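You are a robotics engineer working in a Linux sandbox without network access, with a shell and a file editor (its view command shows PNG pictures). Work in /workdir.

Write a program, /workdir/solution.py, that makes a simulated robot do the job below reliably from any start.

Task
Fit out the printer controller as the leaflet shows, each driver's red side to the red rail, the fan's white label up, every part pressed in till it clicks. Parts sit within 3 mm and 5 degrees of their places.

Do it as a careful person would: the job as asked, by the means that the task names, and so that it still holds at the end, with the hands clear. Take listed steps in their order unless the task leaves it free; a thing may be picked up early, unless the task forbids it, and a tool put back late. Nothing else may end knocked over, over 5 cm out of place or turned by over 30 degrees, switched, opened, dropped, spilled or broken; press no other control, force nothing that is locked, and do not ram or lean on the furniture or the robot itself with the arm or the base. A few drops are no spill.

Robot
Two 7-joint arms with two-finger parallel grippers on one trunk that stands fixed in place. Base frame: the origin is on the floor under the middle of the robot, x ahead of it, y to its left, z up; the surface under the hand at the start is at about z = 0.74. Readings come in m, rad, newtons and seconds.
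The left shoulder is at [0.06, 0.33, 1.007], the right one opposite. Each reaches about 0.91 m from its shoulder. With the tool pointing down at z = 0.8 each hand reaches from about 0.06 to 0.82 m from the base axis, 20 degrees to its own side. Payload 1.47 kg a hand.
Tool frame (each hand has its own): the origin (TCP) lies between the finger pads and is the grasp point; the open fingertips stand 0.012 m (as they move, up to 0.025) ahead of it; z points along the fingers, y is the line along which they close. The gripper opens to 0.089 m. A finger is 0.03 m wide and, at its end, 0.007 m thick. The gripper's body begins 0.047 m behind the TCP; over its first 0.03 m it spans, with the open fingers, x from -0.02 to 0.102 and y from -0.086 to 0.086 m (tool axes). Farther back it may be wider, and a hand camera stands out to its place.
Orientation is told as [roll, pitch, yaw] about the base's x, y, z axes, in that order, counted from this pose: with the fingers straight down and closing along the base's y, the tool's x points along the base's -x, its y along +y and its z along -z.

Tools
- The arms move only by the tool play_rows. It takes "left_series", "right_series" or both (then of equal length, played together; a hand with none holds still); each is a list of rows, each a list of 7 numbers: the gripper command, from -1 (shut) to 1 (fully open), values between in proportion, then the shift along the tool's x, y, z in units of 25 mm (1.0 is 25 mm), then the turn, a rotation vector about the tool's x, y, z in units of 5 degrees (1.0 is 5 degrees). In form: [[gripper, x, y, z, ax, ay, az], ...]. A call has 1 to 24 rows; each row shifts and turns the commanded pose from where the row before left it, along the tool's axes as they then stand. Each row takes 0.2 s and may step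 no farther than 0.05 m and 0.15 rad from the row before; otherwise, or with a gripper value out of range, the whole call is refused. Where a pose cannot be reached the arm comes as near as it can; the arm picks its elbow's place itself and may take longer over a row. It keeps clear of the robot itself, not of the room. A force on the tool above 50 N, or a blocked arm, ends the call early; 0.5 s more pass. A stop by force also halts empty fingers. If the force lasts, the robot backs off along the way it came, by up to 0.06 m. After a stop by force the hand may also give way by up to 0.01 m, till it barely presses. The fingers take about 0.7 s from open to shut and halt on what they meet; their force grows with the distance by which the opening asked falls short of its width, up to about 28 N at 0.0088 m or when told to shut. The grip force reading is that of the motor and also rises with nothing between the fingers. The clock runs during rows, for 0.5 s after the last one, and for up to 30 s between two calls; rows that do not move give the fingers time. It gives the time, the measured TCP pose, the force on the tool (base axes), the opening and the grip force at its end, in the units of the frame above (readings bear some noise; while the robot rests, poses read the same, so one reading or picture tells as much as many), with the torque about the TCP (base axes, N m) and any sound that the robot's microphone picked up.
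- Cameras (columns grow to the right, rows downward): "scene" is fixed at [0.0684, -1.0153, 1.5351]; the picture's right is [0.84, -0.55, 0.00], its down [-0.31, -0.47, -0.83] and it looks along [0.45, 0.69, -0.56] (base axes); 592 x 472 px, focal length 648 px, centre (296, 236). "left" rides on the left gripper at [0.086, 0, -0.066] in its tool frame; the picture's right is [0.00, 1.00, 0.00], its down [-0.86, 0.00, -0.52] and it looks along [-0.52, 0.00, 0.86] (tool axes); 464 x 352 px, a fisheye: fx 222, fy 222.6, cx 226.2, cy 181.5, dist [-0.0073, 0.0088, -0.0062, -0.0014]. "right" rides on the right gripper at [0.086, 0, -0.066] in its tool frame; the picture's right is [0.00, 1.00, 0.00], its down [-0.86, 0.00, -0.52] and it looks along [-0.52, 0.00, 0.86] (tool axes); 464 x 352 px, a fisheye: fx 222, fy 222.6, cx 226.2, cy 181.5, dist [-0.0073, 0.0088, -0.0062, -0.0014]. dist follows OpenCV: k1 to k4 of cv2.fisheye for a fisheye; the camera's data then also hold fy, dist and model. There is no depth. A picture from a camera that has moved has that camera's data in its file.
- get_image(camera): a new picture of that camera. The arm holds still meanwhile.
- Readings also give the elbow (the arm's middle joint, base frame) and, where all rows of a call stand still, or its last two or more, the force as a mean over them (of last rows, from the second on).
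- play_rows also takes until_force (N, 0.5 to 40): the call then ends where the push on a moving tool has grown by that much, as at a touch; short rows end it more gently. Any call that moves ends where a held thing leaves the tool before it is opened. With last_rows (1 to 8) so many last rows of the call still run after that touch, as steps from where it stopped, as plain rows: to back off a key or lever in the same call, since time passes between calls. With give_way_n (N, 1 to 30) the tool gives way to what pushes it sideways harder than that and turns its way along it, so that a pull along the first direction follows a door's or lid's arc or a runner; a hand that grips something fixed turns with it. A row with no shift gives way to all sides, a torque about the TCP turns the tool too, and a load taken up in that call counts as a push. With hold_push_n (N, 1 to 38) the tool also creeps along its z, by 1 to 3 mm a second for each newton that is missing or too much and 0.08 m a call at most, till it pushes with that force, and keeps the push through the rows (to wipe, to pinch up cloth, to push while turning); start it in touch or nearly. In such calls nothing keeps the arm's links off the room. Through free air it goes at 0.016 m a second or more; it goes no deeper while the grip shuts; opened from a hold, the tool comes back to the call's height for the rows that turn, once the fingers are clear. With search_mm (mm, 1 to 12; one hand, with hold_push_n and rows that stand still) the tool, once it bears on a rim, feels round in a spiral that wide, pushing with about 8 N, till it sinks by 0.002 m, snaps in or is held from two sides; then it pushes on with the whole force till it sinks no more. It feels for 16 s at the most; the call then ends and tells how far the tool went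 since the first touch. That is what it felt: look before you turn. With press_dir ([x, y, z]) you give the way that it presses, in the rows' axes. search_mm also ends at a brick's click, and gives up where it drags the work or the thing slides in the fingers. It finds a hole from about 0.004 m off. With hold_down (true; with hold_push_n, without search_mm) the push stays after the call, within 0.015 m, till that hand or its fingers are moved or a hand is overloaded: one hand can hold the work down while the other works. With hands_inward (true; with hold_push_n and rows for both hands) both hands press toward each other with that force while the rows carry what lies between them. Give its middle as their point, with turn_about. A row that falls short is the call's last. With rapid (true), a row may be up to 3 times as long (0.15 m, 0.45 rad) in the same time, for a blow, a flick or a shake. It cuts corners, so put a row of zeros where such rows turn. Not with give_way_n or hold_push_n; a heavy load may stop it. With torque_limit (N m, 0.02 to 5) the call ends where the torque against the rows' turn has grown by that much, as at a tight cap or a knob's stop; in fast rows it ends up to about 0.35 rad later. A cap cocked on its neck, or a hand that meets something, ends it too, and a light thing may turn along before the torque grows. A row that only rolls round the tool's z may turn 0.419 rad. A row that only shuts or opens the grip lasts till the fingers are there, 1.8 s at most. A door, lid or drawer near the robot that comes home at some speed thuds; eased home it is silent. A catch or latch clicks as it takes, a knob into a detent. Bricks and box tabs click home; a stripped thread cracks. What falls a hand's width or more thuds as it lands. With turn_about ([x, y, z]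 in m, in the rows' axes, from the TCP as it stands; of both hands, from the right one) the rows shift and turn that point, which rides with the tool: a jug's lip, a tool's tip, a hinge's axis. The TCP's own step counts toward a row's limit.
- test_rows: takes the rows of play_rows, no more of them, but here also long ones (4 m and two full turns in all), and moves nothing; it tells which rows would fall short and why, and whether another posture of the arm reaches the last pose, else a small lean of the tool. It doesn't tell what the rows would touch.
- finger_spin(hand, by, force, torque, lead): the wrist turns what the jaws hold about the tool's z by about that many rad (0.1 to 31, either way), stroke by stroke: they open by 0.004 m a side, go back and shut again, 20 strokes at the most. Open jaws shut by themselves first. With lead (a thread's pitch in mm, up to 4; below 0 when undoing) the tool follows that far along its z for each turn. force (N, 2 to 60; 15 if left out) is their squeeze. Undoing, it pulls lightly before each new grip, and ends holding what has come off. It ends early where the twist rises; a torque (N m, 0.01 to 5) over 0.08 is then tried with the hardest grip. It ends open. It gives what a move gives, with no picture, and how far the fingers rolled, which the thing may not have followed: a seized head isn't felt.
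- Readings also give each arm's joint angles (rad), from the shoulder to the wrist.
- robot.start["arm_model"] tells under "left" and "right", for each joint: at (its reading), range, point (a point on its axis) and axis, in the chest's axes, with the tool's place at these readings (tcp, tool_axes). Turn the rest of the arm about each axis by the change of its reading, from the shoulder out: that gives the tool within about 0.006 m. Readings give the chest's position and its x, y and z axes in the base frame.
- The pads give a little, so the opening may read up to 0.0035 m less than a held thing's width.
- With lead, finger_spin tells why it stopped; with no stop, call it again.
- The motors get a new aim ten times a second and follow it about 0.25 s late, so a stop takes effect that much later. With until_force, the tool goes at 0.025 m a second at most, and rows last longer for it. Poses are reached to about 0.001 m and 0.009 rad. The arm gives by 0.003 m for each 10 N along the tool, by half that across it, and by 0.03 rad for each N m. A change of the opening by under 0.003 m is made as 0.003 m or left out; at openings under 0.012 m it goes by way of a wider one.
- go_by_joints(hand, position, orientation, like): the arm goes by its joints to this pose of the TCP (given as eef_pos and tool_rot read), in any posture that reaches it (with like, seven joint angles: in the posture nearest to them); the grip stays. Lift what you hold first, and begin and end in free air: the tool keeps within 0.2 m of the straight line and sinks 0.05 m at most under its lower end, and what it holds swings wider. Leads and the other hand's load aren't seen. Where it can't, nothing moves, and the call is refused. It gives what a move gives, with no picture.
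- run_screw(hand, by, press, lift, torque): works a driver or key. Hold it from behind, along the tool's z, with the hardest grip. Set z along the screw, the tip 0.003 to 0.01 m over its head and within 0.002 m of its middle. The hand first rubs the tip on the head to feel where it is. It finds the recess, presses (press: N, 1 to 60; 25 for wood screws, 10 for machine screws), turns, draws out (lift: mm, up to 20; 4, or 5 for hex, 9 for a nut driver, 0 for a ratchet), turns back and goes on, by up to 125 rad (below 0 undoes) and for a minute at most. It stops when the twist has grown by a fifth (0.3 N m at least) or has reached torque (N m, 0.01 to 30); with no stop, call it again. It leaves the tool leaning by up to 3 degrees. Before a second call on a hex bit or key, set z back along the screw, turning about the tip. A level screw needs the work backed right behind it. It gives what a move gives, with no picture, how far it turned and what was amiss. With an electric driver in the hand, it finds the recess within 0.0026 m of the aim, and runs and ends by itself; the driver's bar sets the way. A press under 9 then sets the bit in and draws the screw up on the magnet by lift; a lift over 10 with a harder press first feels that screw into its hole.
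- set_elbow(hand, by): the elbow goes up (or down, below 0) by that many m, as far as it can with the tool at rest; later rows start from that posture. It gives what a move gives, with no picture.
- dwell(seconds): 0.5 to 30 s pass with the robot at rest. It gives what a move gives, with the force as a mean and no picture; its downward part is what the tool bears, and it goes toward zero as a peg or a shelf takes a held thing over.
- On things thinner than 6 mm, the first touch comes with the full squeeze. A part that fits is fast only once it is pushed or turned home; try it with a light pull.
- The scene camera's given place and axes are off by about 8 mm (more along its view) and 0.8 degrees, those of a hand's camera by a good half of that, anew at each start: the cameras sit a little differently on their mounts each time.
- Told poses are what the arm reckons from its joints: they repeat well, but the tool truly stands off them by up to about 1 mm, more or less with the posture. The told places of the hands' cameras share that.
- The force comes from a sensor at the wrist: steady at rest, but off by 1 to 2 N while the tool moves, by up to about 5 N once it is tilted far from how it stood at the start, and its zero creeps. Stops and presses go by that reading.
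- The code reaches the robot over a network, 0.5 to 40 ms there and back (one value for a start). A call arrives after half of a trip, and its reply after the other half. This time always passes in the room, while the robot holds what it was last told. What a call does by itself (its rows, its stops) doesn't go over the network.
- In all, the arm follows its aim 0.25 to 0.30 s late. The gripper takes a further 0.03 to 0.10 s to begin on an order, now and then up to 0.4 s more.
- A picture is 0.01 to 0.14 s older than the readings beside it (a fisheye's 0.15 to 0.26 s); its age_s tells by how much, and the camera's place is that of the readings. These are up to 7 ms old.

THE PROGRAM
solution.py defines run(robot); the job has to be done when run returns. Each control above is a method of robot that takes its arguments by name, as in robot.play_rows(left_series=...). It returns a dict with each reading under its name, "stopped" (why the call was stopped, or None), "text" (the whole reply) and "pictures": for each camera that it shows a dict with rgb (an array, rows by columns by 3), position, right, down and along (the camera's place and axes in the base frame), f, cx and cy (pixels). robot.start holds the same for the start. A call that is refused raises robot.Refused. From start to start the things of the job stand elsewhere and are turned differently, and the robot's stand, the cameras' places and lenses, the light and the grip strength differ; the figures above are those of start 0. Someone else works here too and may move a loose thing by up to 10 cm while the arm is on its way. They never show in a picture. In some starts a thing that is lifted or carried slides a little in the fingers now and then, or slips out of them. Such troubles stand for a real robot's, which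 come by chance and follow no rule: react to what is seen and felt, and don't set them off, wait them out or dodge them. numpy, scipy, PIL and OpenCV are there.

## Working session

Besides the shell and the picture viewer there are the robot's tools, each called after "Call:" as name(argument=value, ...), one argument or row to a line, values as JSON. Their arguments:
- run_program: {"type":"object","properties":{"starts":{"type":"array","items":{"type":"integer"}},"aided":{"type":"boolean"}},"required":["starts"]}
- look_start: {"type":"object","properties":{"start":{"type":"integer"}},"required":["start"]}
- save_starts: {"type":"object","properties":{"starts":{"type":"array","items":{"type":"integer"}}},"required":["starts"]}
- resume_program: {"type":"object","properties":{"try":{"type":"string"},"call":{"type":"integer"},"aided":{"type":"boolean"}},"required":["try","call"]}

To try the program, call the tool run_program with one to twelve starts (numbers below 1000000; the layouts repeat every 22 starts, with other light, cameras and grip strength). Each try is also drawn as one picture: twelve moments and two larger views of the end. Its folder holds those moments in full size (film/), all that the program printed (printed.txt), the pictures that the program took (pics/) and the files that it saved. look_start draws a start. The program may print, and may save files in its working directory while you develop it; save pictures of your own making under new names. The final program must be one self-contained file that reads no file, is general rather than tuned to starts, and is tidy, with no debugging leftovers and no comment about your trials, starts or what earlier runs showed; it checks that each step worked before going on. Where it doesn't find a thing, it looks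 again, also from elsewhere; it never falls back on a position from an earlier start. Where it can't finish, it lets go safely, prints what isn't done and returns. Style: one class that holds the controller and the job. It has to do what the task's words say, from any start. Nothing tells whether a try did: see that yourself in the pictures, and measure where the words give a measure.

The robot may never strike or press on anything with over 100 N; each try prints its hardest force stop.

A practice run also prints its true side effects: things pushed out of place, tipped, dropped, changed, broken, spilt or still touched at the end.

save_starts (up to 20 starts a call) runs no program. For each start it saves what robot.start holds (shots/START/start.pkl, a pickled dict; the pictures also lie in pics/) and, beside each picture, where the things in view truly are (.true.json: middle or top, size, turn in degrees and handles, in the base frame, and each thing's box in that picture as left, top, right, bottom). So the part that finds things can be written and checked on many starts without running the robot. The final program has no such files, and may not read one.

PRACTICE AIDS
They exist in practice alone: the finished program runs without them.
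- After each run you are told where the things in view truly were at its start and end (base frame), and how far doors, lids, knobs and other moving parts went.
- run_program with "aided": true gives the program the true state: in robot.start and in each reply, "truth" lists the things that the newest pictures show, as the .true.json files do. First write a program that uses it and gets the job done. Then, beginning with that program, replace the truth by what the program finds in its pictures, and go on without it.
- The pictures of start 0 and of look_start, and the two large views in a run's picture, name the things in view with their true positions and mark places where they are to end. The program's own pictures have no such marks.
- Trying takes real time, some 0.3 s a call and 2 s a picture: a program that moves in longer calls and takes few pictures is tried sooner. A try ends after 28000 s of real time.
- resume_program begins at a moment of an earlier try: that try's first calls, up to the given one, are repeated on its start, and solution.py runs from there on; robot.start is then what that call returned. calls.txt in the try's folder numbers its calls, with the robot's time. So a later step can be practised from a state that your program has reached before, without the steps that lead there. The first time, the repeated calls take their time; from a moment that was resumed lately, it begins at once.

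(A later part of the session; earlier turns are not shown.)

```bash
cd /workdir; cat src/f_seeing.py
```

```text
    # ------------------------------------------------------------ taking pictures

    def snap(self, hand):
        picture = self.robot.get_image(camera=hand)['pictures'][hand]
        return Record(hand=hand, lens=self.lenses[hand], image=picture['rgb'] * np.float32(self.gains[hand] / 255),
                      tool=self.tool(hand), fingers=finger_model(self.width(hand)))

    def camera(self, view):
        return view.tool @ self.mounts[view.hand]

    def overview(self, shift=0.):
        """Pictures of the whole work top from above."""
        views = []
        for hand, side in SIDE.items():
            self.take_up(hand)
            for x, y, opening in ((.5, .28, 55), (.73, .28, 70), (.73, .09, 25), (.5, .09, 89)):
                above = pose(rot(np.pi * Z) @ rot(18 * DEG * Y) @ DOWN, [x - .06, side * y - .05, TABLE + .21])
                if self.travel(hand, shifted(above, shift * (Y - X))):
                    self.grip(hand, opening)
                    views.append(self.snap(hand))
        return views

    def look(self, point, distance, earlier=(), hands=SIDE):
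        """A close picture of a point, from another side than the earlier views; None if there is no way to it."""
        heights, airspace, options = widened(self.heights(), 3), self.airspace(), []
        angles = grid(np.arange(0, 360, 20), (-15, 0, 15, 30, 45), (-20, 0, 20)) * DEG
        turns = rot(angles[:, :1] * Z) @ rot(angles[:, 1:2] * Y) @ rot(angles[:, 2:] * X) @ DOWN
        for hand, far in itertools.product(hands, (0, .03, .07)):
            mount, opening = self.mounts[hand], round(self.width(hand))
            tools = pose(turns, point - turns @ put(mount, np.multiply([0, -.12, .993], distance + far)))
            sight = (tools @ mount)[:, :3, 3] - point
            sight /= norm(sight)[:, None]
            line = point + sight[:, None] * np.linspace(.035, .1, 10)[:, None]
            free = (line[..., 2] > heights[cells(line)]).all(1)
            free &= clearance(airspace, tools, np.vstack(hand_outline(opening, opening))) > .007
            if not free.any():
                continue
            joints, cost = postures(self.arms[hand], tools[free])
            cost += .12 * norm(joints - self.joints(hand)) + 15 * far + .3 * (hand in self.parked)
            cost += 3 * (np.arccos(sight[free, 2]) - 25 * DEG) ** 2
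            for view in earlier:
                other = self.camera(view)[:3, 3] - point
                cost += 3 * np.maximum(0, 45 * DEG - np.arccos(np.clip(sight[free] @ other / norm(other), -1, 1)))
            options += [(cost[i], hand, tools[free][i]) for i in np.argsort(cost)[:2] if np.isfinite(cost[i])]
        for _, hand, tool in sorted(options, key=lambda option: option[0])[:5]:
            self.take_up(hand)
            if self.travel(hand, tool):
                return self.snap(hand)
        return None

    def calibrate(self, hand, views):
        """Finds the camera's true place from the fingers in its pictures, and its colour cast from the table."""
        lens, start = self.lenses[hand], inv(self.mounts[hand])
        shifts, contrast = grid(*[np.arange(-12, 13, 2) * MM] * 3), 0
        for view in views:
            near = render(lens, [(view.fingers, start)], np.r_[0, 0, lens.size])[1]
            rim = np.where(cv2.erode(near, np.ones((9, 9))) > 0, 0, cv2.dilate(near, np.ones((9, 9))))
            v, u = np.nonzero(rim[:np.nonzero(near)[0].min() + 50])
            v, u = v[::7], u[::7]
            pixels = project(lens, lens.rays[1][:, v, u].T / rim[v, u, None] + shifts[:, None])
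            pixels = np.clip(pixels + .5, 0, lens.size - 1).astype(int)
            sign = near[v, u] > 0
            contrast -= np.log(view.image.mean(2) + .1)[pixels[..., 1], pixels[..., 0]] @ (sign - sign.mean())
        start = shifted(start, shifts[contrast.argmax()])
        sights = [(view, np.eye(4), view.fingers, []) for view in views]
        self.mounts[hand] = inv(align(sights, start, start, (5, 5, 5, .26, .26, .26), (3, 2, 2, 1.5, 1, 1, .7, .7, .7)))
        colours = np.vstack([blur(view.image, 2)[40:200:2, 90:370:2].reshape(-1, 3) for view in views])
        colours = colours[(colours.min(1) > .55 * colours.max(1)) & (colours.min(1) > .15)]
        greenest = colours[np.argsort(colours[:, 0] / colours[:, 1])[:int(.4 * len(colours))]]
        self.gains[hand] = np.float32(PALETTE['table'] / np.median(greenest, 0))
        for view in views:
            view.image *= self.gains[hand]

    # ------------------------------------------------------------ finding things

    def items(self, view, things):
        """The fingers and the things, as the view's camera has them."""
        to_camera = inv(self.camera(view))
        return [(view.fingers, inv(self.mounts[view.hand]))] + [(t.kind.model, to_camera @ t.pose) for t in things]

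    def evidence(self, view, known, point=None):
        """For each material and pixel, how much likelier it is than what is known to be there."""
        lens, camera, items = view.lens, self.camera(view), self.items(view, known)
        codes = colour_codes(view.image)
        likelihood = self.likelihood[:, codes]
        faces, near = render(lens, items, np.r_[0, 0, lens.size])
        expected = np.concatenate([[MATERIAL['table']]] + [shape.materials for shape, _ in items])[faces]
        usual = likelihood[[MATERIAL['table'], MATERIAL['wood']]].max(0)
        usual = np.maximum(usual, 0)
        for material in np.unique(expected):
            usual = np.where(widened(np.uint8(expected == material), 2), np.maximum(usual, likelihood[material]), usual)
        size = int(.011 * lens.focal[0] / (camera[2, 3] - TABLE))
        yellow, orange = likelihood[[MATERIAL['yellow'], MATERIAL['orange']]]
        cloth = narrowed(np.uint8(blur(np.float32(yellow > np.maximum(usual, orange)), 1.5) > .5), size)
        usual = np.where(widened(cloth, size + 3), np.maximum(usual, yellow), usual)
        hidden = (faces > 0) & (faces <= len(view.fingers.planes))
        if point is not None:
            hidden |= near * (norm(point - camera[:3, 3]) - .02) > 1
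        rays = lens.rays[1]
        clear = (widened(np.uint8(hidden), 1) == 0) & (rays[2] > .53) & (rays[1] < .4)
        clear[[0, -1]] = clear[:, [0, -1]] = False
        evidence = np.array([np.int8(np.clip(layer - usual, -2, 3) * UNIT) * clear for layer in likelihood])
        return Record(lens=lens, to_camera=inv(camera), clear=clear, codes=codes, evidence=evidence)

    @staticmethod
    def seen_at(sight, points):
        """The pixels of points on the work top, and how well each is seen there."""
        local = put(sight.to_camera, points)
        pixels = np.clip(project(sight.lens, local) + .5, 0, sight.lens.size - 1).astype(int)
        steep = np.maximum(-local @ sight.to_camera[:3, 2] / norm(local), 0)
        v, u = pixels[..., 1], pixels[..., 0]
        return v, u, sight.clear[v, u] * (steep > .45) * steep ** 2 / norm(local) ** 2

    def mosaic(self, sights, layers):
        """The layers of several pictures, laid over the tiles of the work top."""
        total, weights = 0, 1e-6
        for sight, layer in zip(sights, layers):
            v, u, weight = self.seen_at(sight, TILES)
            total, weights = total + weight * layer[v, u], weights + weight
        return np.float32(total / weights)

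    def on_board(self, points, margin=0.):
        return (abs(put(inv(self.board), points)[..., :2]) < BOARD[:2] / 2 + margin).all(-1)

    def find_board(self, sights):
        wooden = np.tanh(self.likelihood[MATERIAL['wood']] - self.likelihood[MATERIAL['table']])
        wood = blur(self.mosaic(sights, [wooden[sight.codes] for sight in sights]), 1)
        best, reach = np.array([.65, 0, -np.pi / 2]), np.array([.3, .4, np.pi / 2])
        along = np.linspace(-.95, .95, 30)[:, None]
        edge = np.vstack([s * k + along * k[::-1] for k in np.eye(2) for s in (-1, 1)])
        outward = np.where(abs(edge) == 1, edge, 0)
        for count, depth in ((31, .025), (13, .012), (11, .006), (11, .003), (9, .003)):
            options = best + reach * grid(*[np.linspace(-1, 1, count)] * 3)
            contrast = 0
            for sign, piece in itertools.product((-1, 1), np.split(np.arange(len(edge)), 12)):
                points = (edge * BOARD[:2] / 2 + sign * depth * outward)[piece] @ [1, 1j] * np.exp(1j * options[:, 2:])
                i, j = ((np.stack([points.real, points.imag], -1) + options[:, None, :2] - TILES[0, 0, :2]) / (TILE * MM)).T
                contrast -= sign * cv2.remap(wood, np.float32(j), np.float32(i), cv2.INTER_LINEAR).sum(0)
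            best, reach = options[contrast.argmax()], reach * 4 / count
        self.board = pose(rot(best[2] * Z), [*best[:2], TABLE + BOARD[2]])
        self.things = [self.thing(name, self.board @ pose(position=[x * MM, y * MM, 0]))
                       for name, places in HOLDERS.items() for x, y in places]

    def map_ground(self, sights):
        """Heights of the table and the board, and of whatever else is large: low beside the board, a slope behind it."""
        free = self.on_board(TILES, .01) | (stamped(np.zeros(MAP_SIZE, np.float32), self.things)[cells(TILES)] > 0)
        table = self.likelihood[MATERIAL['table']] > self.likelihood[[MATERIAL['wood'], MATERIAL['white']]].max(0, initial=1)
        for sight in sights:
            v, u, weight = self.seen_at(sight, TILES)
            free |= (blur(np.float32(table[sight.codes]), 1)[v, u] > .8) & (weight > 0)
        large = widened(narrowed(np.uint8(~free), 6), 6) > 0
        depth = put(inv(self.board), TILES)[..., 1]
        behind = large & (depth > BOARD[1] / 2)
        heights = np.where(behind, np.minimum(.01 + 2.1 * TILE * MM * np.cumsum(behind, 0), .28), .06 * large * (depth > -.2))
        self.table = ~large
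        self.ground = np.float32(TABLE + np.kron(heights, np.ones((TILE, TILE))))
        outline = put(self.board, np.array([[1, 1, 0], [1, -1, 0], [-1, -1, 0], [-1, 1, 0]]) * BOARD / 2)
        cv2.fillConvexPoly(self.ground, np.transpose(cells(outline)[::-1]), TABLE + BOARD[2])

    @staticmethod
    def thing(name, T, **facts):
        return Record(**{'name': name, 'kind': KINDS[name], 'pose': T, 'views': [], 'sureness': 1., 'odd': False,
                         'inspected': False, 'seat': None, 'failures': [], 'moves': 0, **facts})

    def named(self, name):
        return [t for t in self.things if t.name == name]

    def others(self, *things):
        return [t for t in self.things if all(t is not other for other in things)]

    def middle(self, thing):
        return put(thing.pose, thing.kind.model.middle)

    def heights(self, skip=None):
        return stamped(self.ground, self.others(skip, self.held))

    def airspace(self):
        """The heights to keep above on the way, with room for things that haven't been seen."""
        return np.maximum(widened(self.heights(), 10), TABLE + (.04 if self.named('lid') else .06))

    def place(self, thing, T):
        """Records a thing's pose, and that of all that is seated in it."""
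        thing.pose = T
        for part in self.things:
            if part.seat and part.seat.base == thing.name:
                self.place(part, T @ part.seat.pose)

    def refine(self, thing, views, spread, axes=np.eye(3), **options):
        middle = self.middle(thing)
        near = [t for t in self.others(thing) if norm(self.middle(t) - middle) < .03 + norm(t.kind.model.size + thing.kind.model.size) / 2]
        sights = [(view, inv(self.camera(view)), thing.kind.model, self.items(view, near)) for view in views]
        return align(sights, thing.pose, pose(axes, middle), spread, **options)

    def candidates(self, name, point, sights, radius, tumbled, guess):
        """The best place within radius of a point for each turn of a thing: at rest, as guessed, or also tumbled anyhow."""
        kind, steps = KINDS[name], np.linspace(-radius, radius, 13)
        places = np.r_[point[:2], TABLE] + grid(steps, steps, [0, BOARD[2]])
        places = places[np.where(places[:, 2] > TABLE, self.on_board(places, .005), ~self.on_board(places, -.005))]
        floor = np.median(self.heights()[cells(places)])
        if floor > places[:, 2].max() + .003:
            places = np.r_[places, places * [1, 1, 0] + floor * Z]
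        spot, nudges, options = places.mean(0), grid(*[np.linspace(-.003, .003, 7)] * 2, [0]), []
        for up in kind.rests:
            yaws = np.arange(0, 360 / kind.turns ** abs(up[2]), 5 if kind.large else 12) * DEG
            options += [(T, places - spot, False) for T in resting(kind.model, rot(np.outer(yaws, Z)) @ aligning(up, Z), spot)]
        if tumbled and not kind.large:
            offsets = grid(steps[2:-2], steps[2:-2], np.arange(places[:, 2].min(), places[:, 2].max() + .01, .003) - spot[2])
            turns = Rotation.random(1600 // kind.turns, random_state=0).as_matrix()
            options += [(T, offsets, True) for T in resting(kind.model, turns, spot)]
        for holder in self.named(kind.holder):
            if norm(holder.pose[:2, 3] - point[:2]) < radius + .01:
                headlong = resting(kind.model, holder.pose[:3, :3] @ DOWN, holder.pose[:3, 3] + .008 * Z)
                options += [(raised(holder.pose, kind.perch), nudges, False), (headlong, nudges, False)]
        if guess and guess.name == name:
            options.append((guess.pose, nudges, guess.odd))
        for T, offsets, odd in options:
            scores = match(sights, kind.model, T, offsets)[0]
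            yield self.thing(name, shifted(T, offsets[scores.argmax()]), score=scores.max(), odd=odd)

    def identify(self, names, point, views, radius, closely=False, guess=None):
        """The thing of one of these names that the views show near a point, or None."""
        sights = [self.evidence(view, self.things, point) for view in views]
        weights = np.array([self.seen_at(sight, point)[2] for sight in sights])
        best = [i for i in np.argsort(-weights)[:3] if weights[i] > 0]
        if not best:
            return None
        views, sights = [views[i] for i in best], [sights[i] for i in best]
        for reach, tumbled in ((2.5 * radius, False), (radius, True)) if closely else ((radius, False),):
            found = [t for name in names for t in self.candidates(name, point, sights, reach, tumbled, guess)]
            found.sort(key=lambda t: -t.score)
            point = self.middle(found[0])
        finalists = []
        for t in found:
            rivals = [other for other in finalists if other.odd == t.odd]
            if t.score > .5 * found[0].score and len(rivals) < 5 and not any(self.alike(t, other, 25 * DEG) for other in rivals):
                finalists.append(t)
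        around = point + grid(*[(-1, 1)] * 3) * (.012 + norm(found[0].kind.model.size) / 3)
        areas = [window(view.lens, put(inv(self.camera(view)), around), 2) for view in views]
        for t in finalists:
            t.pose = self.refine(t, views, FREE if t.odd or t.kind.large else RESTING)
            (t.score,), area = match(sights, t.kind.model, t.pose, np.zeros((1, 3)), 3000)
            t.sureness, t.views = t.score / area, views
            misfits = [misfit(view, self.items(view, self.things + [t]), area) for view, area in zip(views, areas)]
            t.merit = t.score * (.9 if t.odd else 1) - .25 * np.mean(misfits)
        self.note('finalists', finalists)
        finalists = sorted((t for t in finalists if t.sureness > .3), key=lambda t: -t.merit)
        at_rest = [t for t in finalists if not t.odd and self.alike(t, finalists[0], 12 * DEG, .003)]
        return next(iter(at_rest + finalists), None)

    def alike(self, a, b, angle, distance=1.):
        symmetric = turned(np.arange(a.kind.turns) * 2 * np.pi / a.kind.turns)
        return (a.name == b.name and norm(self.middle(a) - self.middle(b)) < distance
                and norm(rotvec(inv(b.pose) @ a.pose @ symmetric)).min() < angle)

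    def inspect(self, thing):
        """Takes close pictures of a thing from two sides and notes what they show; forgets it if it isn't there."""
        point, large, views = self.middle(thing), thing.kind.large, []
        for _ in range(2):
            view = self.look(point, .21 if large else .135, views)
            views += [view] if view else []
        self.things = self.others(thing)
        found = self.identify(same_colour(thing.name), point, views, .02 if large else .009, True, thing)
        if found:
            self.things.append(thing)
            self.update(thing, found)
        self.note('inspect', thing, found)
        return found is not None

    def update(self, thing, found):
        thing.name, thing.kind, thing.odd, thing.inspected = found.name, found.kind, found.odd, True
        thing.views, thing.sureness, thing.score = found.views, found.sureness, found.score
        self.place(thing, found.pose)

    def shown(self, thing, view, nudges):
        """The nudge at which a view shows a thing best, how sure that is, and the area (mm2) of it in view."""
        sight = self.evidence(view, self.others(thing), self.middle(thing))
        scores, area = match([sight], thing.kind.model, thing.pose, nudges, 1000)
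        return nudges[scores.argmax()], scores.max() / area, area

    def track(self, thing, view):
        """Brings a thing's pose up to date with a new view; false if it isn't where it was."""
        nudge, sureness, area = self.shown(thing, view, grid(*[np.linspace(-.004, .004, 9)] * 2, [0]))
        before = thing.pose
        if area > .15 * thing.kind.model.size[:2].prod() / MM ** 2:
            if thing.name not in HOLDERS and sureness < min(.4 * thing.sureness, .5):
                self.note('track lost', thing, sureness, area)
                return False
            if norm(nudge) > .002 or thing.kind.large:
                thing.pose, thing.views = shifted(thing.pose, nudge * (norm(nudge) > .002)), []
            thing.views = thing.views[-2:] + [view]
            if len(thing.views) > 1:
                thing.pose = self.refine(thing, thing.views, FREE if thing.odd else RESTING)
            self.place(thing, self.refine(thing, [view], (4, 4, 2, 1, 1, 4) if thing.kind.large else (3, 3, .2, .2, .2, 10)))
        self.note('track', thing, before, sureness, area)
        return True

    def search(self, name, views, closely=False):
        """Adds to the known things those of this kind's colour that are missing and that the views show."""
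        kind, names = KINDS[name], same_colour(name)
        count = sum(max(1, len(KINDS[other].sockets)) - len(self.named(other)) for other in names)
        if count <= 0:
            return
        size = kind.model.size[:2].min()
        sights = [self.evidence(view, self.things) for view in views]
        likeliest = self.likelihood[kind.colour] > self.likelihood.max(0) - 1
        layers = [np.maximum(sight.evidence[kind.colour], 0) * likeliest[sight.codes] / UNIT for sight in sights]
        heat = blur(self.mosaic(sights, layers), max(size, .02) / 3 / (TILE * MM))
        heat *= (put(inv(self.board), TILES)[..., 1] < BOARD[1] / 2 + .04) & self.on_board(TILES, .35 if closely else .2)
        if not kind.large:
            heat *= narrowed(np.uint8(self.table), 2)
        for holder in self.named(kind.holder):
            heat[norm(TILES - holder.pose[:3, 3]) < .003] += .3 * (name == 'wifi module')
        found = []
        for _ in range(count + 2):
            point = TILES.reshape(-1, 3)[heat.argmax()]
            if heat.max() < (.04 if closely else .15) or closely and len(found) == count:
                break
            heat[norm(TILES - point) < max(.018, .8 * size)] = 0
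            if closely:
                thing = self.thing(name, resting(kind.model, np.eye(3), point - .005 * Z), odd=True)
            else:
                thing = self.identify(names, point, views, max(.012, .3 * size))
            if thing and (not closely or self.inspect(thing)):
                found.append(thing)
                self.things = self.others(thing) + [thing]
        self.things = self.others(*sorted(found, key=lambda t: -t.score)[count:])

    def restock(self, views, names, passes=(False, True)):
        for closely, name in itertools.product(passes, names):
            self.search(name, views, closely)

    def survey(self):
        """Calibrates the cameras and finds the board, the free table and the parts."""
        views = self.overview()
        for hand in SIDE:
            self.calibrate(hand, [view for view in views if view.hand == hand])
        sights = [self.evidence(view, []) for view in views]
        self.find_board(sights)
        self.search('case', views)
        self.search('lid', views)
        self.map_ground(sights)
        self.restock(views, ['case'] + PARTS)
        self.note('survey')

    def find(self, name):
        """A loose thing of this name, freshly inspected. Searches the top anew if none is where it was."""
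        for shift in (0, .04, -.04, None):
            while loose := [t for t in self.named(name) if t.kind.large or not t.seat]:
                thing = min(loose, key=lambda t: (len(t.failures) // 3, not t.moves, not t.inspected, -self.elbow_room(t)))
                if thing.inspected:
                    return thing
                self.inspect(thing)
            if shift is not None:
                self.things = [t for t in self.things if t.inspected or t.name not in same_colour(name)]
                self.restock(self.overview(shift), [name])
        return None

    def distance(self, thing, other):
        return norm(put(other.pose, other.kind.hull) - self.middle(thing)).min()

    def elbow_room(self, thing):
        return min(self.distance(thing, other) for other in self.others(thing))

    def note(self, *words):
        pass
```

```bash
cd /workdir; cat src/g_planning.py src/dev_tail.py
```

```text
    # ------------------------------------------------------------ planning

    def groups(self, kind):
        if kind.groups is None:
            kind.groups = grasp_groups(kind.model)
        return kind.groups

    def obstacles(self, skip=None):
        heights = self.heights(skip)
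        return Record(tight=widened(heights, 1), roomy=widened(heights, 4), coarse=widened(heights, 10))

    def room(self, kind, T, obstacles, most_lean):
        """For a thing at a pose, what each grasp of each group costs for its nearness to the obstacles."""
        costs = {}
        for number, group in enumerate(self.groups(kind)):
            turn = T[:3, :3] @ group.turn
            if lean(turn) > most_lean or abs(turn[2, 1]) > .5:
                continue
            places, (fingers, body) = put(T, group.places), (points @ turn.T for points in hand_outline(group.width, group.opening))
            fingers, body = fingers[np.argsort(fingers[:, 2])[:280]], body[np.argsort(body[:, 2])[:300]]
            free = np.arange(len(places))
            for count in (8, 60):
                free = free[gaps(obstacles.tight, places[free], fingers[:count]) > 0]
            gap, wide_gap = (gaps(heights, places[free], fingers) for heights in (obstacles.tight, obstacles.roomy))
            body_gap = gaps(obstacles.coarse, places[free], body)
            cost = np.full(len(places), np.inf)
            cost[free] = np.where((gap > 0) & (body_gap > .004), .8 * (wide_gap < 0), np.inf)
            cost[free] += .3 * np.exp(-abs(gap) / .0015) + 1.5 * np.exp(-abs(body_gap) / .005)
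            if np.isfinite(cost.min()):
                costs[number] = cost + .3 * (lean(turn) / STEEPEST) ** 4 + 4 * turn[2, 1] ** 2
        return costs

    def effort(self, tools):
        """For each hand and tool pose, how awkward it is to be there and a little above."""
        both = np.r_[tools, raised(tools, .06)]
        return np.array([postures(self.arms[hand], both)[1].reshape(2, -1).max(0) for hand in SIDE])

    def berth(self, kind, T, obstacles, most_lean=STEEPEST, **facts):
        """A pose in which a thing may be taken or left, with the costs of the grasps there."""
        room, groups = self.room(kind, T, obstacles, most_lean), self.groups(kind)
        tools = [T @ pose(groups[k].turn, groups[k].places[(cost + groups[k].cost).argmin()]) for k, cost in room.items()]
        effort = dict(zip(room, self.effort(np.array(tools)).T[..., None])) if room else {}
        return Record(**{'poses': T[None], 'room': room, 'effort': effort, 'value': np.full(1, np.inf), 'lands': None,
                         'toll': 0, 'base': None, **facts})

    def spots(self, kind, obstacles):
        """A free place on the table for each hand to set things down at."""
        clear = np.uint8(self.table & (obstacles.tight[cells(TILES)] < TABLE + MM))
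        margin = cv2.distanceTransform(clear, cv2.DIST_L2, 5)[::5, ::5] * TILE * MM - norm(kind.model.size[:2]) / 2
        places = TILES[::5, ::5] - BOARD[2] * Z
        merit = 3 * np.minimum(margin, .07) - 9 * (margin < .02)
        return [places.reshape(-1, 3)[(merit - norm(places - [.4, .24 * side, TABLE])).argmax()] for side in SIDE.values()]

    def spot_efforts(self, spot, obstacles):
        """The effort of each hand at a spot, by the tool's yaw and pitch."""
        angles = grid(YAWS, PITCHES)
        tools = pose(rot(angles[:, :1] * Z) @ rot(angles[:, 1:] * Y) @ DOWN, spot)
        fingers, body = hand_outline(18, 30)
        tools = shifted(tools, -tools[:, :3, 2] * tip_reach(18) * MM + np.outer(.003 + .015 * abs(np.sin(angles[:, 1])), Z))
        if tuple(spot) not in self.efforts:
            self.efforts[tuple(spot)] = self.effort(tools)
        blocked = clearance(widened(obstacles.coarse - (obstacles.coarse < TABLE + MM), 8), tools, body) < .004
        return np.where(blocked, np.inf, self.efforts[tuple(spot)]).reshape(2, len(YAWS), len(PITCHES))

    def table_berths(self, kind, obstacles):
        """The thing's resting poses on the free spots, and the leaning poses from which it falls upright."""
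        if kind.stances is None:
            stances = [(aligning(up, Z), 0) for up in kind.rests]
            stances += [(rot(s * angle * DEG * axis), angle / 40) for angle in range(6, (kind.slack or 0) + 1, 6)
                        for axis in (X, Y) for s in (-1, 1)]
            flat = Record(tight=None, roomy=None, coarse=None)
            kind.stances = [(turn, toll, self.room(kind, resting(kind.model, turn, np.zeros(3)), flat, STEEPEST))
                            for turn, toll in stances]
        spots, berths = self.spots(kind, obstacles), []
        tables = np.array([self.spot_efforts(spot, obstacles) for spot in spots])
        for turn, toll, room in kind.stances:
            effort = {}
            for number in room:
                yaw, pitch, _ = Rotation.from_matrix(turn @ kind.groups[number].turn @ DOWN).as_euler('ZYX')
                column = tables[..., abs(PITCHES - pitch).argmin()]
                effort[number] = np.hstack(np.roll(column, -round(yaw / YAWS[1]), 2))
            poses = np.vstack([resting(kind.model, rot(np.outer(YAWS, Z)) @ turn, spot) for spot in spots])
            berths.append(Record(poses=poses, room=room, effort=effort, value=np.full(len(poses), np.inf), toll=toll,
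                                 lands=berths[0] if toll else None, base=None))
        return berths

    def holder_berths(self, thing, obstacles):
        berths = []
        for holder in self.things:
            taken = any(t is not thing and t is not holder and norm(self.middle(t) - self.middle(holder)) < .018 for t in self.things)
            if holder.name == thing.kind.holder and not taken:
                for T in holder.pose @ turned([0, np.pi]):
                    home = self.berth(thing.kind, raised(T, thing.kind.perch), obstacles, base=holder, toll=.3)
                    berths += [home, self.berth(thing.kind, raised(T, thing.kind.perch + .002), obstacles, base=holder, toll=.5, lands=home)]
        return berths

    def seat_berths(self, kind, seat, obstacles):
        berths, (base,) = [], self.named(seat.base)
        for T in base.pose @ seat.pose @ turned(np.arange(kind.turns) * 2 * np.pi / kind.turns):
            berth = self.berth(kind, T, obstacles, tilt(T) + DEG, base=base, value=np.zeros(1))
            for number, cost in berth.room.items():
                group = kind.groups[number]
                cost += 200 * norm(group.places[:, :2]) + (5 if kind.holder else .3) * abs(group.turn[0, 1])
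            berths.append(berth)
        return berths

    def moves(self, kind, source, targets):
        """The cost from each pose of the source, for each target and group of grasps and for both hands."""
        for target in targets:
            value = (target.lands or target).value + target.toll + 1
            if np.isfinite(value.min()):
                for number in source.room.keys() & target.room.keys():
                    costs = source.room[number] + target.room[number] + kind.groups[number].cost
                    arrival = target.effort[number] + value
                    yield costs.min() + source.effort[number] + arrival.min(1, keepdims=True), target, number, costs, arrival

    def plan(self, thing, seat, earlier=None):
        """The first move of the cheapest chain that brings a thing to its seat, or without one to a free spot."""
        kind, obstacles = thing.kind, self.obstacles(thing)
        stops = self.table_berths(kind, obstacles)
        if seat:
            stops += self.holder_berths(thing, obstacles)
            seats = self.seat_berths(kind, seat, obstacles)
            for _, stop in itertools.product(range(3), stops):
                if stop.lands is None:
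                    for total, *_ in self.moves(kind, stop, seats + stops):
                        stop.value = np.minimum(stop.value, total.min(0))
            stops = [stop for stop in stops + seats if not (thing.odd and stop.base)]
        else:
            for stop in stops:
                stop.value[:] = 0
        options = []
        for total, target, number, costs, arrival in self.moves(kind, self.berth(kind, thing.pose, obstacles), stops):
            turn = thing.pose[:3, :3] @ kind.groups[number].turn
            for index, hand in enumerate(SIDE):
                cost = total[index, 0] + .2 * (hand in self.parked)
                cost += sum(hand == h and np.trace(turn @ failed.T) > 2.9 for h, failed in thing.failures)
                cost -= .5 * (earlier is not None and hand == earlier.hand and np.trace(turn @ earlier.turn.T) > 2.97)
                options.append((cost, hand, target, kind.groups[number], costs.argmin(), arrival[index].argmin(), turn))
        for cost, hand, target, group, place, which, turn in sorted(options, key=lambda option: option[0])[:40]:
            grasp, end = pose(group.turn, group.places[place]), target.poses[which]
            tools = np.array([thing.pose, end]) @ grasp
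            fingers, body = hand_outline(group.width, group.opening)
            if (np.isfinite(cost + self.effort(tools)[list(SIDE).index(hand)].sum())
                    and clearance(obstacles.coarse, tools, body).min() > .003):
                wide = clearance(obstacles.tight, tools, hand_outline(group.width, group.opening + 6)[0]) > -.0001
                return Record(hand=hand, grasp=grasp, turn=turn, width=group.width, openings=group.opening + 5 * wide, cost=cost,
                              gap=clearance(obstacles.tight, tools[:1], fingers)[0], end=end, base=target.base,
                              within=None if target.base is None else inv(target.base.pose) @ end,
                              lands=(target.lands or target).poses[which], seat=seat if target.base and target.base.kind.large else None)
        return None



import pickle,time,traceback,resource
np.set_printoptions(suppress=True,linewidth=200,precision=1)
def eul(T): return (Rotation.from_matrix(T[:3,:3]@DOWN).as_euler('ZYX')/DEG).round().astype(int)
class Dev(Fitter):
    def __init__(s,robot):
        super().__init__(robot); s.out=open('log.txt','w'); s.log=[]; s.n=0; s.tr=[]; s.fin=''; s.ev=[]; s.p=[]
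    def say(s,*a): print('[%d/%d]'%(s.n,len(s.log)),*a,flush=True,file=s.out)
    def err(s,t):
        c=[k for k in s.tr if 'size' in k and t.name.split()[-1].replace('module','wifi') in k['name'].replace('lid fan','fan')]
        if not c: return ''
        k=min(c,key=lambda k:norm(k['centre']-s.middle(t))); return 'TRUE%s t%d'%((s.middle(t)-k['centre'])*1e3,k['tilt'])
    def d(s,t): return 'None' if t is None else '%s%s@%s t%d s%.1f %s'%(t.name,'(odd)' if t.odd else '',(s.middle(t)*1e3).round().astype(int),tilt(t.pose)/DEG,t.sureness,s.err(t))
    def note(s,w,*a):
        mm=lambda T:untwist(T)/np.repeat([MM,DEG],3)
        if w=='travel': return
        elif w=='finalists': s.fin=' '.join('%s%d:t%d'%('o'*t.odd,t.merit-max(k.merit for k in a[0]),tilt(t.pose)/DEG) for t in sorted(a[0],key=lambda t:-t.merit))
        elif w=='inspect': s.say('inspect',s.d(a[0]) if a[1] else a[0].name+' NOT FOUND','|',s.fin[:60])
        elif w=='track': s.say('  track',s.d(a[0]),'moved',(s.middle(a[0])-put(a[1],a[0].kind.model.middle))*1e3,rotvec(a[0].pose@inv(a[1]))/DEG,'s%.1f a%d'%a[2:])
        elif w=='track lost': s.say('  TRACK LOST',s.d(a[0]),'s%.1f a%d'%a[1:])
        elif w=='survey': s.say('survey',*['\n     '+s.d(t) for t in s.things[6:]])
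        elif w=='plan':
            t,m=a; s.say(' plan',t.name,'NONE' if m is None else '%s w%.0f %s>%s t%d gap%.1f %s c%.1f'%(m.hand,m.width,eul(t.pose@m.grasp),eul(m.end@m.grasp)[:2],tilt(m.end)/DEG,m.gap*1e3,'SEAT' if m.seat else 'holder' if m.base else (m.end[:2,3]*1e3).round(),m.cost))
        elif w in('lower','drag'): s.say(' ',w,(s.tool(a[0])-a[1])[:3,3]*1e3,rotvec(s.tool(a[0])@inv(a[1]))/DEG,'F',np.array(s.reading[a[0]+'_force']),'stop' if s.reading['stopped'] else '','w%.1f'%s.width(a[0])); s.goal=a[1]
        elif w=='press': s.say('  press',a[1],(s.tool(a[0])-s.goal)[:3,3]*1e3,rotvec(s.tool(a[0])@inv(s.goal))/DEG,'F',np.array(s.reading[a[0]+'_force']),'CLICK' if s.clicked else '')
        elif w=='gripped': s.say('  gripped %.1f want %.1f'%(s.width(a[0]),a[1].width))
        elif w=='set down': s.say('  set down',s.d(a[1]),'ok' if a[0].inspected else 'UNSURE',(s.middle(a[1])-put(a[2],a[0].kind.model.middle))*1e3 if a[1] else '',s.fin)
        elif w=='slide': s.say('  slide',a[1]/[MM,MM,DEG],s.err(a[0]))
        elif w=='confirm': s.say('  confirm',s.d(a[0]),'off',mm(inv(a[1].pose)@a[0].pose),'s%.1f'%a[2],'yaw',[(k['yaw'],k['tilt']) for k in s.tr if 'size' in k and norm(k['centre']-s.middle(a[0]))<.005],round(np.arctan2(*a[0].pose[1::-1,0])/DEG))
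        elif w=='case': s.say('case shift',a[0]*1e3,[t.name for t in a[1]])
        elif w=='dropped': s.say('DROPPED',a[0].name)
        else: s.say(w.upper(),*a)
        if w in('track','inspect','slide','confirm','set down','survey','plan','track lost'): s.ev.append((w,s.n,len(s.log),[(t.name,t.pose,t.odd,t.inspected,t.seat and (t.seat.base,t.seat.pose),t is s.held,t is a[0] if a else False) for t in s.things]))
    def set_aside(s,thing,move): s.say('SET ASIDE',thing.name,'w%.1f'%s.width(move.hand)); return super().set_aside(thing,move)
    def overview(s,shift=0.): s.say('OVERVIEW'); return super().overview(shift)
    def call(s,control,**k):
        s.n+=1; ok=super().call(control,**k)
        if s.reading.get('heard') and s.reading['heard']!='snap': s.say('   HEARD',s.reading['heard'])
        if not ok and 'as much as was asked' not in s.reading['stopped']: s.say('   STOP',control,s.reading['stopped'][:150])
        return ok
    def travel(s,hand,target):
        ok=super().travel(hand,target)
        if not ok: s.say('   TRAVEL FAILED',hand,target[:3,3]*1e3,eul(target),'at',s.tool(hand)[:3,3]*1e3,eul(s.tool(hand)))
        return ok
    def snap(s,hand):
        r=s.robot.get_image(camera=hand); p=r['pictures'][hand]; s.n+=1
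        s.log.append(dict(hand=hand,tool=s.tool(hand),width=s.width(hand),tag=None,truth=r.get('truth')))
        s.tr=(s.tr if len(s.log)<9 else [])+(r.get('truth') or [])
        return Record(hand=hand,lens=s.lenses[hand],image=p['rgb']*np.float32(s.gains[hand]/255),tool=s.tool(hand),fingers=finger_model(s.width(hand)))
def run(robot):
    t0=time.time(); f=Dev(robot)
    try: f.run()
    except Exception as e: open('trace.txt','w').write(traceback.format_exc()); print('Traceback',repr(e),[x.lineno for x in traceback.extract_tb(e.__traceback__)])
    finally:
        print('calls',f.n,'pics',len(f.log),'cpu %.0f'%time.process_time(),'clock',f.reading['clock'],'MB',resource.getrusage(0).ru_maxrss//1024,'real %.0f'%(time.time()-t0))
        st={k:v for k,v in robot.start.items() if k!='text'}; pickle.dump(dict(start=st,log=f.log,ev=f.ev,state=(f.mounts,f.gains,f.board,f.ground,f.table)),open('log.pkl','wb'))
```

```bash
cd /workdir; cat src/h_handling.py
```

```text
    # ------------------------------------------------------------ handling

    def hover(self, hand, target, least=.025):
        """Travels to a pose right above target, clear of everything."""
        opening = round(self.width(hand))
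        lack = .008 - clearance(widened(self.heights(), 10), target[None], np.r_[(*hand_outline(opening, opening), self.load)])[0]
        return self.travel(hand, raised(target, max(least, lack)))

    def lower(self, hand, target, beyond=0., force=4):
        """Feels its way straight down to target and a little beyond; returns how far above target it ended."""
        height = self.tool(hand)[2, 3] - target[2, 3]
        if self.line(hand, raised(target, height)) and self.line(hand, raised(target, .011), .005, until_force=5):
            self.line(hand, raised(target, -beyond), .002, until_force=force)
        self.note('lower', hand, target)
        return self.tool(hand)[2, 3] - target[2, 3]

    def rise(self, hand, height):
        """Goes up by the joints, which also ends what push is left."""
        target = raised(self.tool(hand), height)
        return self.swing(hand, target, self.joints(hand)) or self.line(hand, target)

    def holds(self, hand, width):
        return self.width(hand) > max(width - 2.5, 1)

    def release(self, hand, opening):
        self.grip(hand, opening)
        self.held, self.load = None, np.zeros((0, 3))
        self.rise(hand, .015)
        self.line(hand, raised(self.tool(hand), .025))

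    def approach(self, thing, seat):
        """Plans a move and hovers over its grasp, until a picture from there bears the plan out."""
        earlier = None
        for _ in range(5):
            move = self.plan(thing, seat, earlier)
            self.note('plan', thing, move)
            if move is None:
                return None
            hand, target = move.hand, thing.pose @ move.grasp
            if earlier and hand == earlier.hand and np.trace(move.turn @ earlier.turn.T) > 2.97:
                return move
            self.take_up(hand)
            self.grip(hand, move.openings[0])
            if not self.hover(hand, target):
                thing.failures.append((hand, move.turn))
                earlier = None
                continue
            view, earlier = self.snap(hand), move
            if not self.track(thing, view):
                thing.inspected = False
                return None
            near = [t for t in self.others(thing) if not t.seat and self.distance(thing, t) < (.1 if t.name == 'lid' else .04)]
            for other in near:
                if not self.track(other, view):
                    earlier = None
                    if not self.inspect(other) and other.kind.large:
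                        self.find(other.name)
        return None

    def take(self, thing, move):
        """Grips and lifts the thing; false, with the hand clear again, if it isn't held as planned."""
        hand, target = move.hand, thing.pose @ move.grasp
        self.grip(hand, move.openings[0])
        if self.lower(hand, target, .0015 * (move.gap < .0012), 3) < .002 + .002 * thing.odd:
            self.grip(hand, 0)
            self.note('gripped', hand, move)
            if abs(self.width(hand) - move.width) < 1.5 or thing.odd and self.holds(hand, 0):
                error = untwist(inv(target) @ self.tool(hand))
                move.grasp, move.width = move.grasp @ twist(error * [1, 0, 1, 0, 1, 0]), self.width(hand)
                self.held, self.load = thing, put(inv(move.grasp), thing.kind.hull)
                self.line(hand, raised(self.tool(hand), .03), .01)
                if self.holds(hand, move.width):
                    return True
        thing.failures.append((hand, move.turn))
        self.release(hand, move.openings[0])
        return False

    def slide(self, thing, move, view):
        """How the held thing has moved between the pads: across, down and round the line of closing."""
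        axes = aligning(view.tool[:3, 2], -Z) @ view.tool[:3, :3]
        thing.pose = expected = view.tool @ inv(move.grasp)
        nudge = self.shown(thing, view, grid([0], [0], np.linspace(-.009, .005, 15)))[0]
        thing.pose = shifted(expected, nudge * (norm(nudge) > .0015))
        thing.pose = self.refine(thing, [view], (1, .3, 3, .3, 5, .3), axes)
        frame = pose(axes, put(expected, thing.kind.model.middle))
        return untwist(inv(frame) @ thing.pose @ inv(expected) @ frame)[[0, 2, 4]]

    def set_down(self, thing, move, end, lands, beyond):
        """Lowers the held thing to a pose, lets go and looks how it came to rest."""
        hand = move.hand
        left = self.lower(hand, end @ move.grasp, beyond, 3)
        self.release(hand, move.openings[1])
        thing.pose, thing.views, thing.inspected, thing.odd, thing.failures = lands, [], False, False, []
        thing.moves += 1
        if left < .006 and lean(self.tool(hand)) < 45 * DEG:
            self.things = self.others(thing)
            found = self.identify([thing.name], self.middle(thing), [self.snap(hand)], .008)
            self.things.append(thing)
            if found and self.alike(found, thing, 20 * DEG) and found.sureness > .8:
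                self.update(thing, found)
            self.note('set down', thing, found, lands)

    def set_aside(self, thing, move):
        """Puts the held thing down as it is, to be taken anew; if it has slipped out, looks for it below the hand."""
        hand, index = move.hand, list(SIDE).index(move.hand)
        if self.holds(hand, move.width):
            self.rise(hand, .03)
            spot = self.spots(thing.kind, self.obstacles())[index]
            ends = resting(thing.kind.model, rot(np.outer(YAWS, Z)) @ (self.tool(hand) @ inv(move.grasp))[:3, :3], spot)
            for end in [*ends[np.argsort(self.effort(ends @ move.grasp)[index])[:3]], move.start]:
                if self.holds(hand, move.width) and self.hover(hand, end @ move.grasp):
                    return self.set_down(thing, move, end, end, .008)
        self.note('dropped', thing)
        self.release(hand, move.openings[0])
        self.things = self.others(thing)
        self.restock([self.look(self.tool(hand)[:3, 3] * [1, 1, 0] + TABLE * Z, .24) or self.snap(hand)], [thing.name], [True])

    def press(self, hand):
        """Presses down harder and harder, giving way to the sides, till a click is heard."""
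        for force in (10, 18, 27, 33, 38):
            if not self.clicked:
                self.play(hand, np.zeros((6, 6)), hold_push_n=force, give_way_n=1.5)
                self.note('press', hand, force)
        return self.clicked

    def deliver(self, thing, move):
        """Carries the held thing to where the move ends; false if it is still held, or lost."""
        hand, base = move.hand, move.base
        for _ in range(2):
            if not self.hover(hand, (base.pose @ move.within if base else move.end) @ move.grasp) or not self.holds(hand, move.width):
                return False
            if base is None:
                self.set_down(thing, move, move.end, move.lands, .003)
                return True
            view = self.snap(hand)
            slide = self.slide(thing, move, view)
            self.note('slide', thing, slide)
            if not self.track(base, view):
                base.inspected = False
                return False
            if abs(slide / [.0015, .0045, 6 * DEG]).max() > 1:
                return False
            if abs(slide / [.0015, .0015, 2.5 * DEG]).max() > 1:
                move.grasp = inv(thing.pose) @ view.tool
            end = base.pose @ move.within
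            if not move.seat:
                self.set_down(thing, move, end, end @ inv(move.end) @ move.lands, 0)
                return True
            self.clicked = False
            if self.lower(hand, end @ move.grasp, .002, 5) < .0105 and self.press(hand):
                self.release(hand, move.openings[1])
                self.confirm(thing, move, self.snap(hand))
                return True
            self.rise(hand, .02)
        return False

    def confirm(self, thing, move, view):
        """Records a thing that has clicked as seated, if it is seen in its place."""
        thing.pose, thing.views, thing.odd = move.base.pose @ move.within, [], False
        self.track(move.base, view)
        thing.pose = move.base.pose @ move.within
        wanted = self.thing(thing.name, thing.pose)
        thing.pose = self.refine(thing, [view], (3, 3, 1.5, 4, 4, 4))
        seen = self.shown(thing, view, np.zeros((1, 3)))[1] > .3
        self.note('confirm', thing, wanted, self.shown(thing, view, np.zeros((1, 3)))[1])
        if not (seen and self.alike(thing, wanted, 5 * DEG, .003)):
            thing.pose = wanted.pose
            if not (self.inspect(thing) and self.alike(thing, wanted, 8 * DEG, .004)):
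                return
        thing.pose, thing.seat = wanted.pose, Record(base=move.seat.base, pose=move.within)

    def transfer(self, thing, seat):
        """Makes one move with a thing, toward its seat or else out of the way; false if no move was found."""
        move = self.approach(thing, seat)
        if move is None:
            return not thing.inspected
        move.start = thing.pose
        if not self.take(thing, move):
            thing.inspected = False
        elif not self.deliver(thing, move):
            self.set_aside(thing, move)
        return True

    # ------------------------------------------------------------ the case

    def support(self, poses):
        """For poses of the case, the height of the top that would bear it under every socket; NaN if it would rock."""
        sockets = np.array([(x, y, 0, 1 / MM) for name in PARTS for x, y in KINDS[name].sockets]) * MM
        rim = np.c_[KINDS['case'].hull, np.ones(len(KINDS['case'].hull))]
        on = self.on_board(np.einsum('nab,mb->nma', poses[:, :3], sockets), -.01).all(1)
        off = ~self.on_board(np.einsum('nab,mb->nma', poses[:, :3], rim), .004).any(1)
        return np.where(on, TABLE + BOARD[2], np.where(off, TABLE, np.nan))

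    def stretch(self, poses, name, socket):
        """For poses of the case, how far an arm must reach to serve a socket, and the holder that goes with it."""
        points, reaches = poses[:, :2, :2] @ np.multiply(socket, MM) + poses[:, :2, 3], []
        for arm in self.arms.values():
            holder = min((norm(t.pose[:2, 3] - arm.points[0, :2]) for t in self.named(KINDS[name].holder)), default=0)
            reaches.append(np.maximum(norm(points - arm.points[0, :2]), holder))
        return np.min(reaches, 0)

    def settle_case(self, jobs):
        """Slides the case, if need be, to where it lies firmly and the next of the (name, socket) jobs is within reach."""
        for _ in range(10):
            case = self.find('case')
            if case is None:
                return False
            if np.isfinite(self.support(case.pose[None])[0]) and self.stretch(case.pose[None], *jobs[0])[0] < REACH:
                return True
            level = levelled(case.pose)
            shifts = grid(*[np.arange(-.2, .201, .008)] * 2, [0])
            ends = shifted(level, shifts)
            tops = np.array([self.support(shifted(ends, .008 * s * X)) for s in (-1, 1)]).T
            cost = np.where(tops[:, 0] == tops[:, 1], norm(shifts), np.inf) + 3 * np.maximum(.43 - ends[:, 0, 3], 0)
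            for number, job in enumerate(jobs):
                cost += np.maximum(self.stretch(ends, *job) - REACH + .015, 0) * (.5 if number else 30)
            hull = put(level, case.kind.hull)
            cost += np.where(self.table[tuple(np.floor_divide(cells(hull[::7] + shifts[:, None]), TILE))].all(1), 0, np.inf)
            blocking = []
            for t in self.others(case):
                if not t.seat:
                    way = put(t.pose, t.kind.hull)[:, None, None] - np.linspace(.1, 1, 10)[:, None, None] * shifts[np.isfinite(cost)]
                    hit = np.zeros(len(shifts), bool)
                    hit[np.isfinite(cost)] = (abs(put(inv(level), way)[..., :2]) < case.kind.model.size[:2] / 2 + .003).all(-1).any((0, 1))
                    cost[hit] += .12 if t.name in PARTS else np.inf
                    blocking.append((t, hit))
            best = cost.argmin()
            if not np.isfinite(cost[best]):
                return False
            blockers = [t for t, hit in blocking if hit[best]]
            self.note('case', shifts[best], blockers)
            if not blockers:
                self.drag(case, raised(ends[best], tops[best, 0] - case.kind.hull[:, 2].min() - ends[best, 2, 3]))
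            elif blockers[0].inspected or self.inspect(blockers[0]):
                self.transfer(blockers[0], None)
        return False

    def drag(self, case, end):
        """Takes the case by a wall and slides it to a pose."""
        shift = (end - case.pose)[:3, 3]
        via = shifted(end, -shift * [1, 1, 0]) if end[2, 3] > TABLE + .016 else shifted(case.pose, shift * [1, 1, 0])
        path = np.vstack([between(a, b, np.linspace(0, 1, 6)) for a, b in ((case.pose, via), (via, end))])
        walls = [(x, s * 53.1, 0) for x in range(-56, 57, 8) for s in (-1, 1)] + [(s * 83.1, y, 90) for y in range(-24, 25, 8) for s in (-1, 1)]
        grasps = np.array([pose(rot((turn + flip) * DEG * Z) @ DOWN, np.array([x, y, 2.5 + tip_reach(2)]) * MM)
                           for x, y, turn in walls for flip in (0, 180)])
        fingers, body = hand_outline(10, 13)
        level = levelled(case.pose)
        inside = [self.thing(t.name, level @ inv(case.pose) @ t.pose) for t in self.things if t is case or t.seat]
        heights = widened(stamped(np.zeros_like(self.ground), inside), 1)
        around = widened(stamped(self.ground, [t for t in self.others(case) if not t.seat]), 4)
        free = clearance(heights, level @ grasps, np.r_[fingers[abs(fingers[:, 1]) > .0055], body]) > 0
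        free &= np.min([clearance(around, T @ grasps, np.r_[fingers, body]) for T in path], 0) > 0
        case.inspected, grasps = False, grasps[free]
        if not free.any():
            return
        arms = (case.pose @ grasps)[:, :3, 3] - case.pose[:3, 3]
        cost = np.maximum(self.effort(case.pose @ grasps), self.effort(end @ grasps))
        cost += 10 * abs(np.cross(arms, shift)[:, 2]) / norm(shift) + 6 * arms[:, 0] + 2 * norm(arms)
        for index, number in np.transpose(np.unravel_index(np.argsort(cost, None)[:3], cost.shape)):
            hand, grasp = list(SIDE)[index], grasps[number]
            self.take_up(hand)
            self.grip(hand, 13)
            if self.hover(hand, case.pose @ grasp):
                if self.track(case, self.snap(hand)) and self.lower(hand, case.pose @ grasp) < .003:
                    self.grip(hand, 0)
                    for T in (via, end):
                        if self.holds(hand, 0):
                            self.line(hand, T @ grasp, .004, until_force=25)
                            self.note('drag', hand, T @ grasp)
                    self.place(case, self.tool(hand) @ inv(grasp))
                self.release(hand, 13)
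                return

    # ------------------------------------------------------------ the job

    def fit(self, name, socket, jobs):
        """Brings one part of this name into a socket; true once it has clicked and is seen in its place."""
        base, height = ('lid', LID_TOP) if name == 'fan' else ('case', CASE_RIM if name == 'lid' else .5)
        seat = Record(base=base, pose=pose(position=np.array([*socket, height]) * MM))
        for _ in range(20):
            thing = (self.find(base) if name == 'fan' else self.settle_case(jobs)) and self.find(name)
            if not thing:
                return False
            if not self.transfer(thing, seat):
                self.make_room(thing)
            if thing.seat:
                return True
        return False

    def make_room(self, thing):
        """For a thing that no move was found for: has it inspected anew, and moves its nearest neighbour away."""
        thing.failures += [(None, np.eye(3))] * 3
        thing.inspected = False
        loose = [t for t in self.others(thing) if t.name in PARTS and not t.seat and self.distance(thing, t) < .04]
        for nearest in sorted(loose, key=lambda t: self.distance(thing, t)):
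            if self.inspect(nearest) and self.transfer(nearest, None):
                return

    def run(self):
        self.survey()
        jobs = [(name, socket) for name in PARTS for socket in KINDS[name].sockets]
        while jobs and self.fit(*jobs[0], jobs):
            self.note('fitted', *jobs[0])
            jobs.pop(0)
        for hand in SIDE:
            self.park(hand)
        print('Not fitted: ' + ', '.join(name for name, _ in jobs) if jobs else 'All parts are fitted.')


def run(robot):
    Fitter(robot).run()
```

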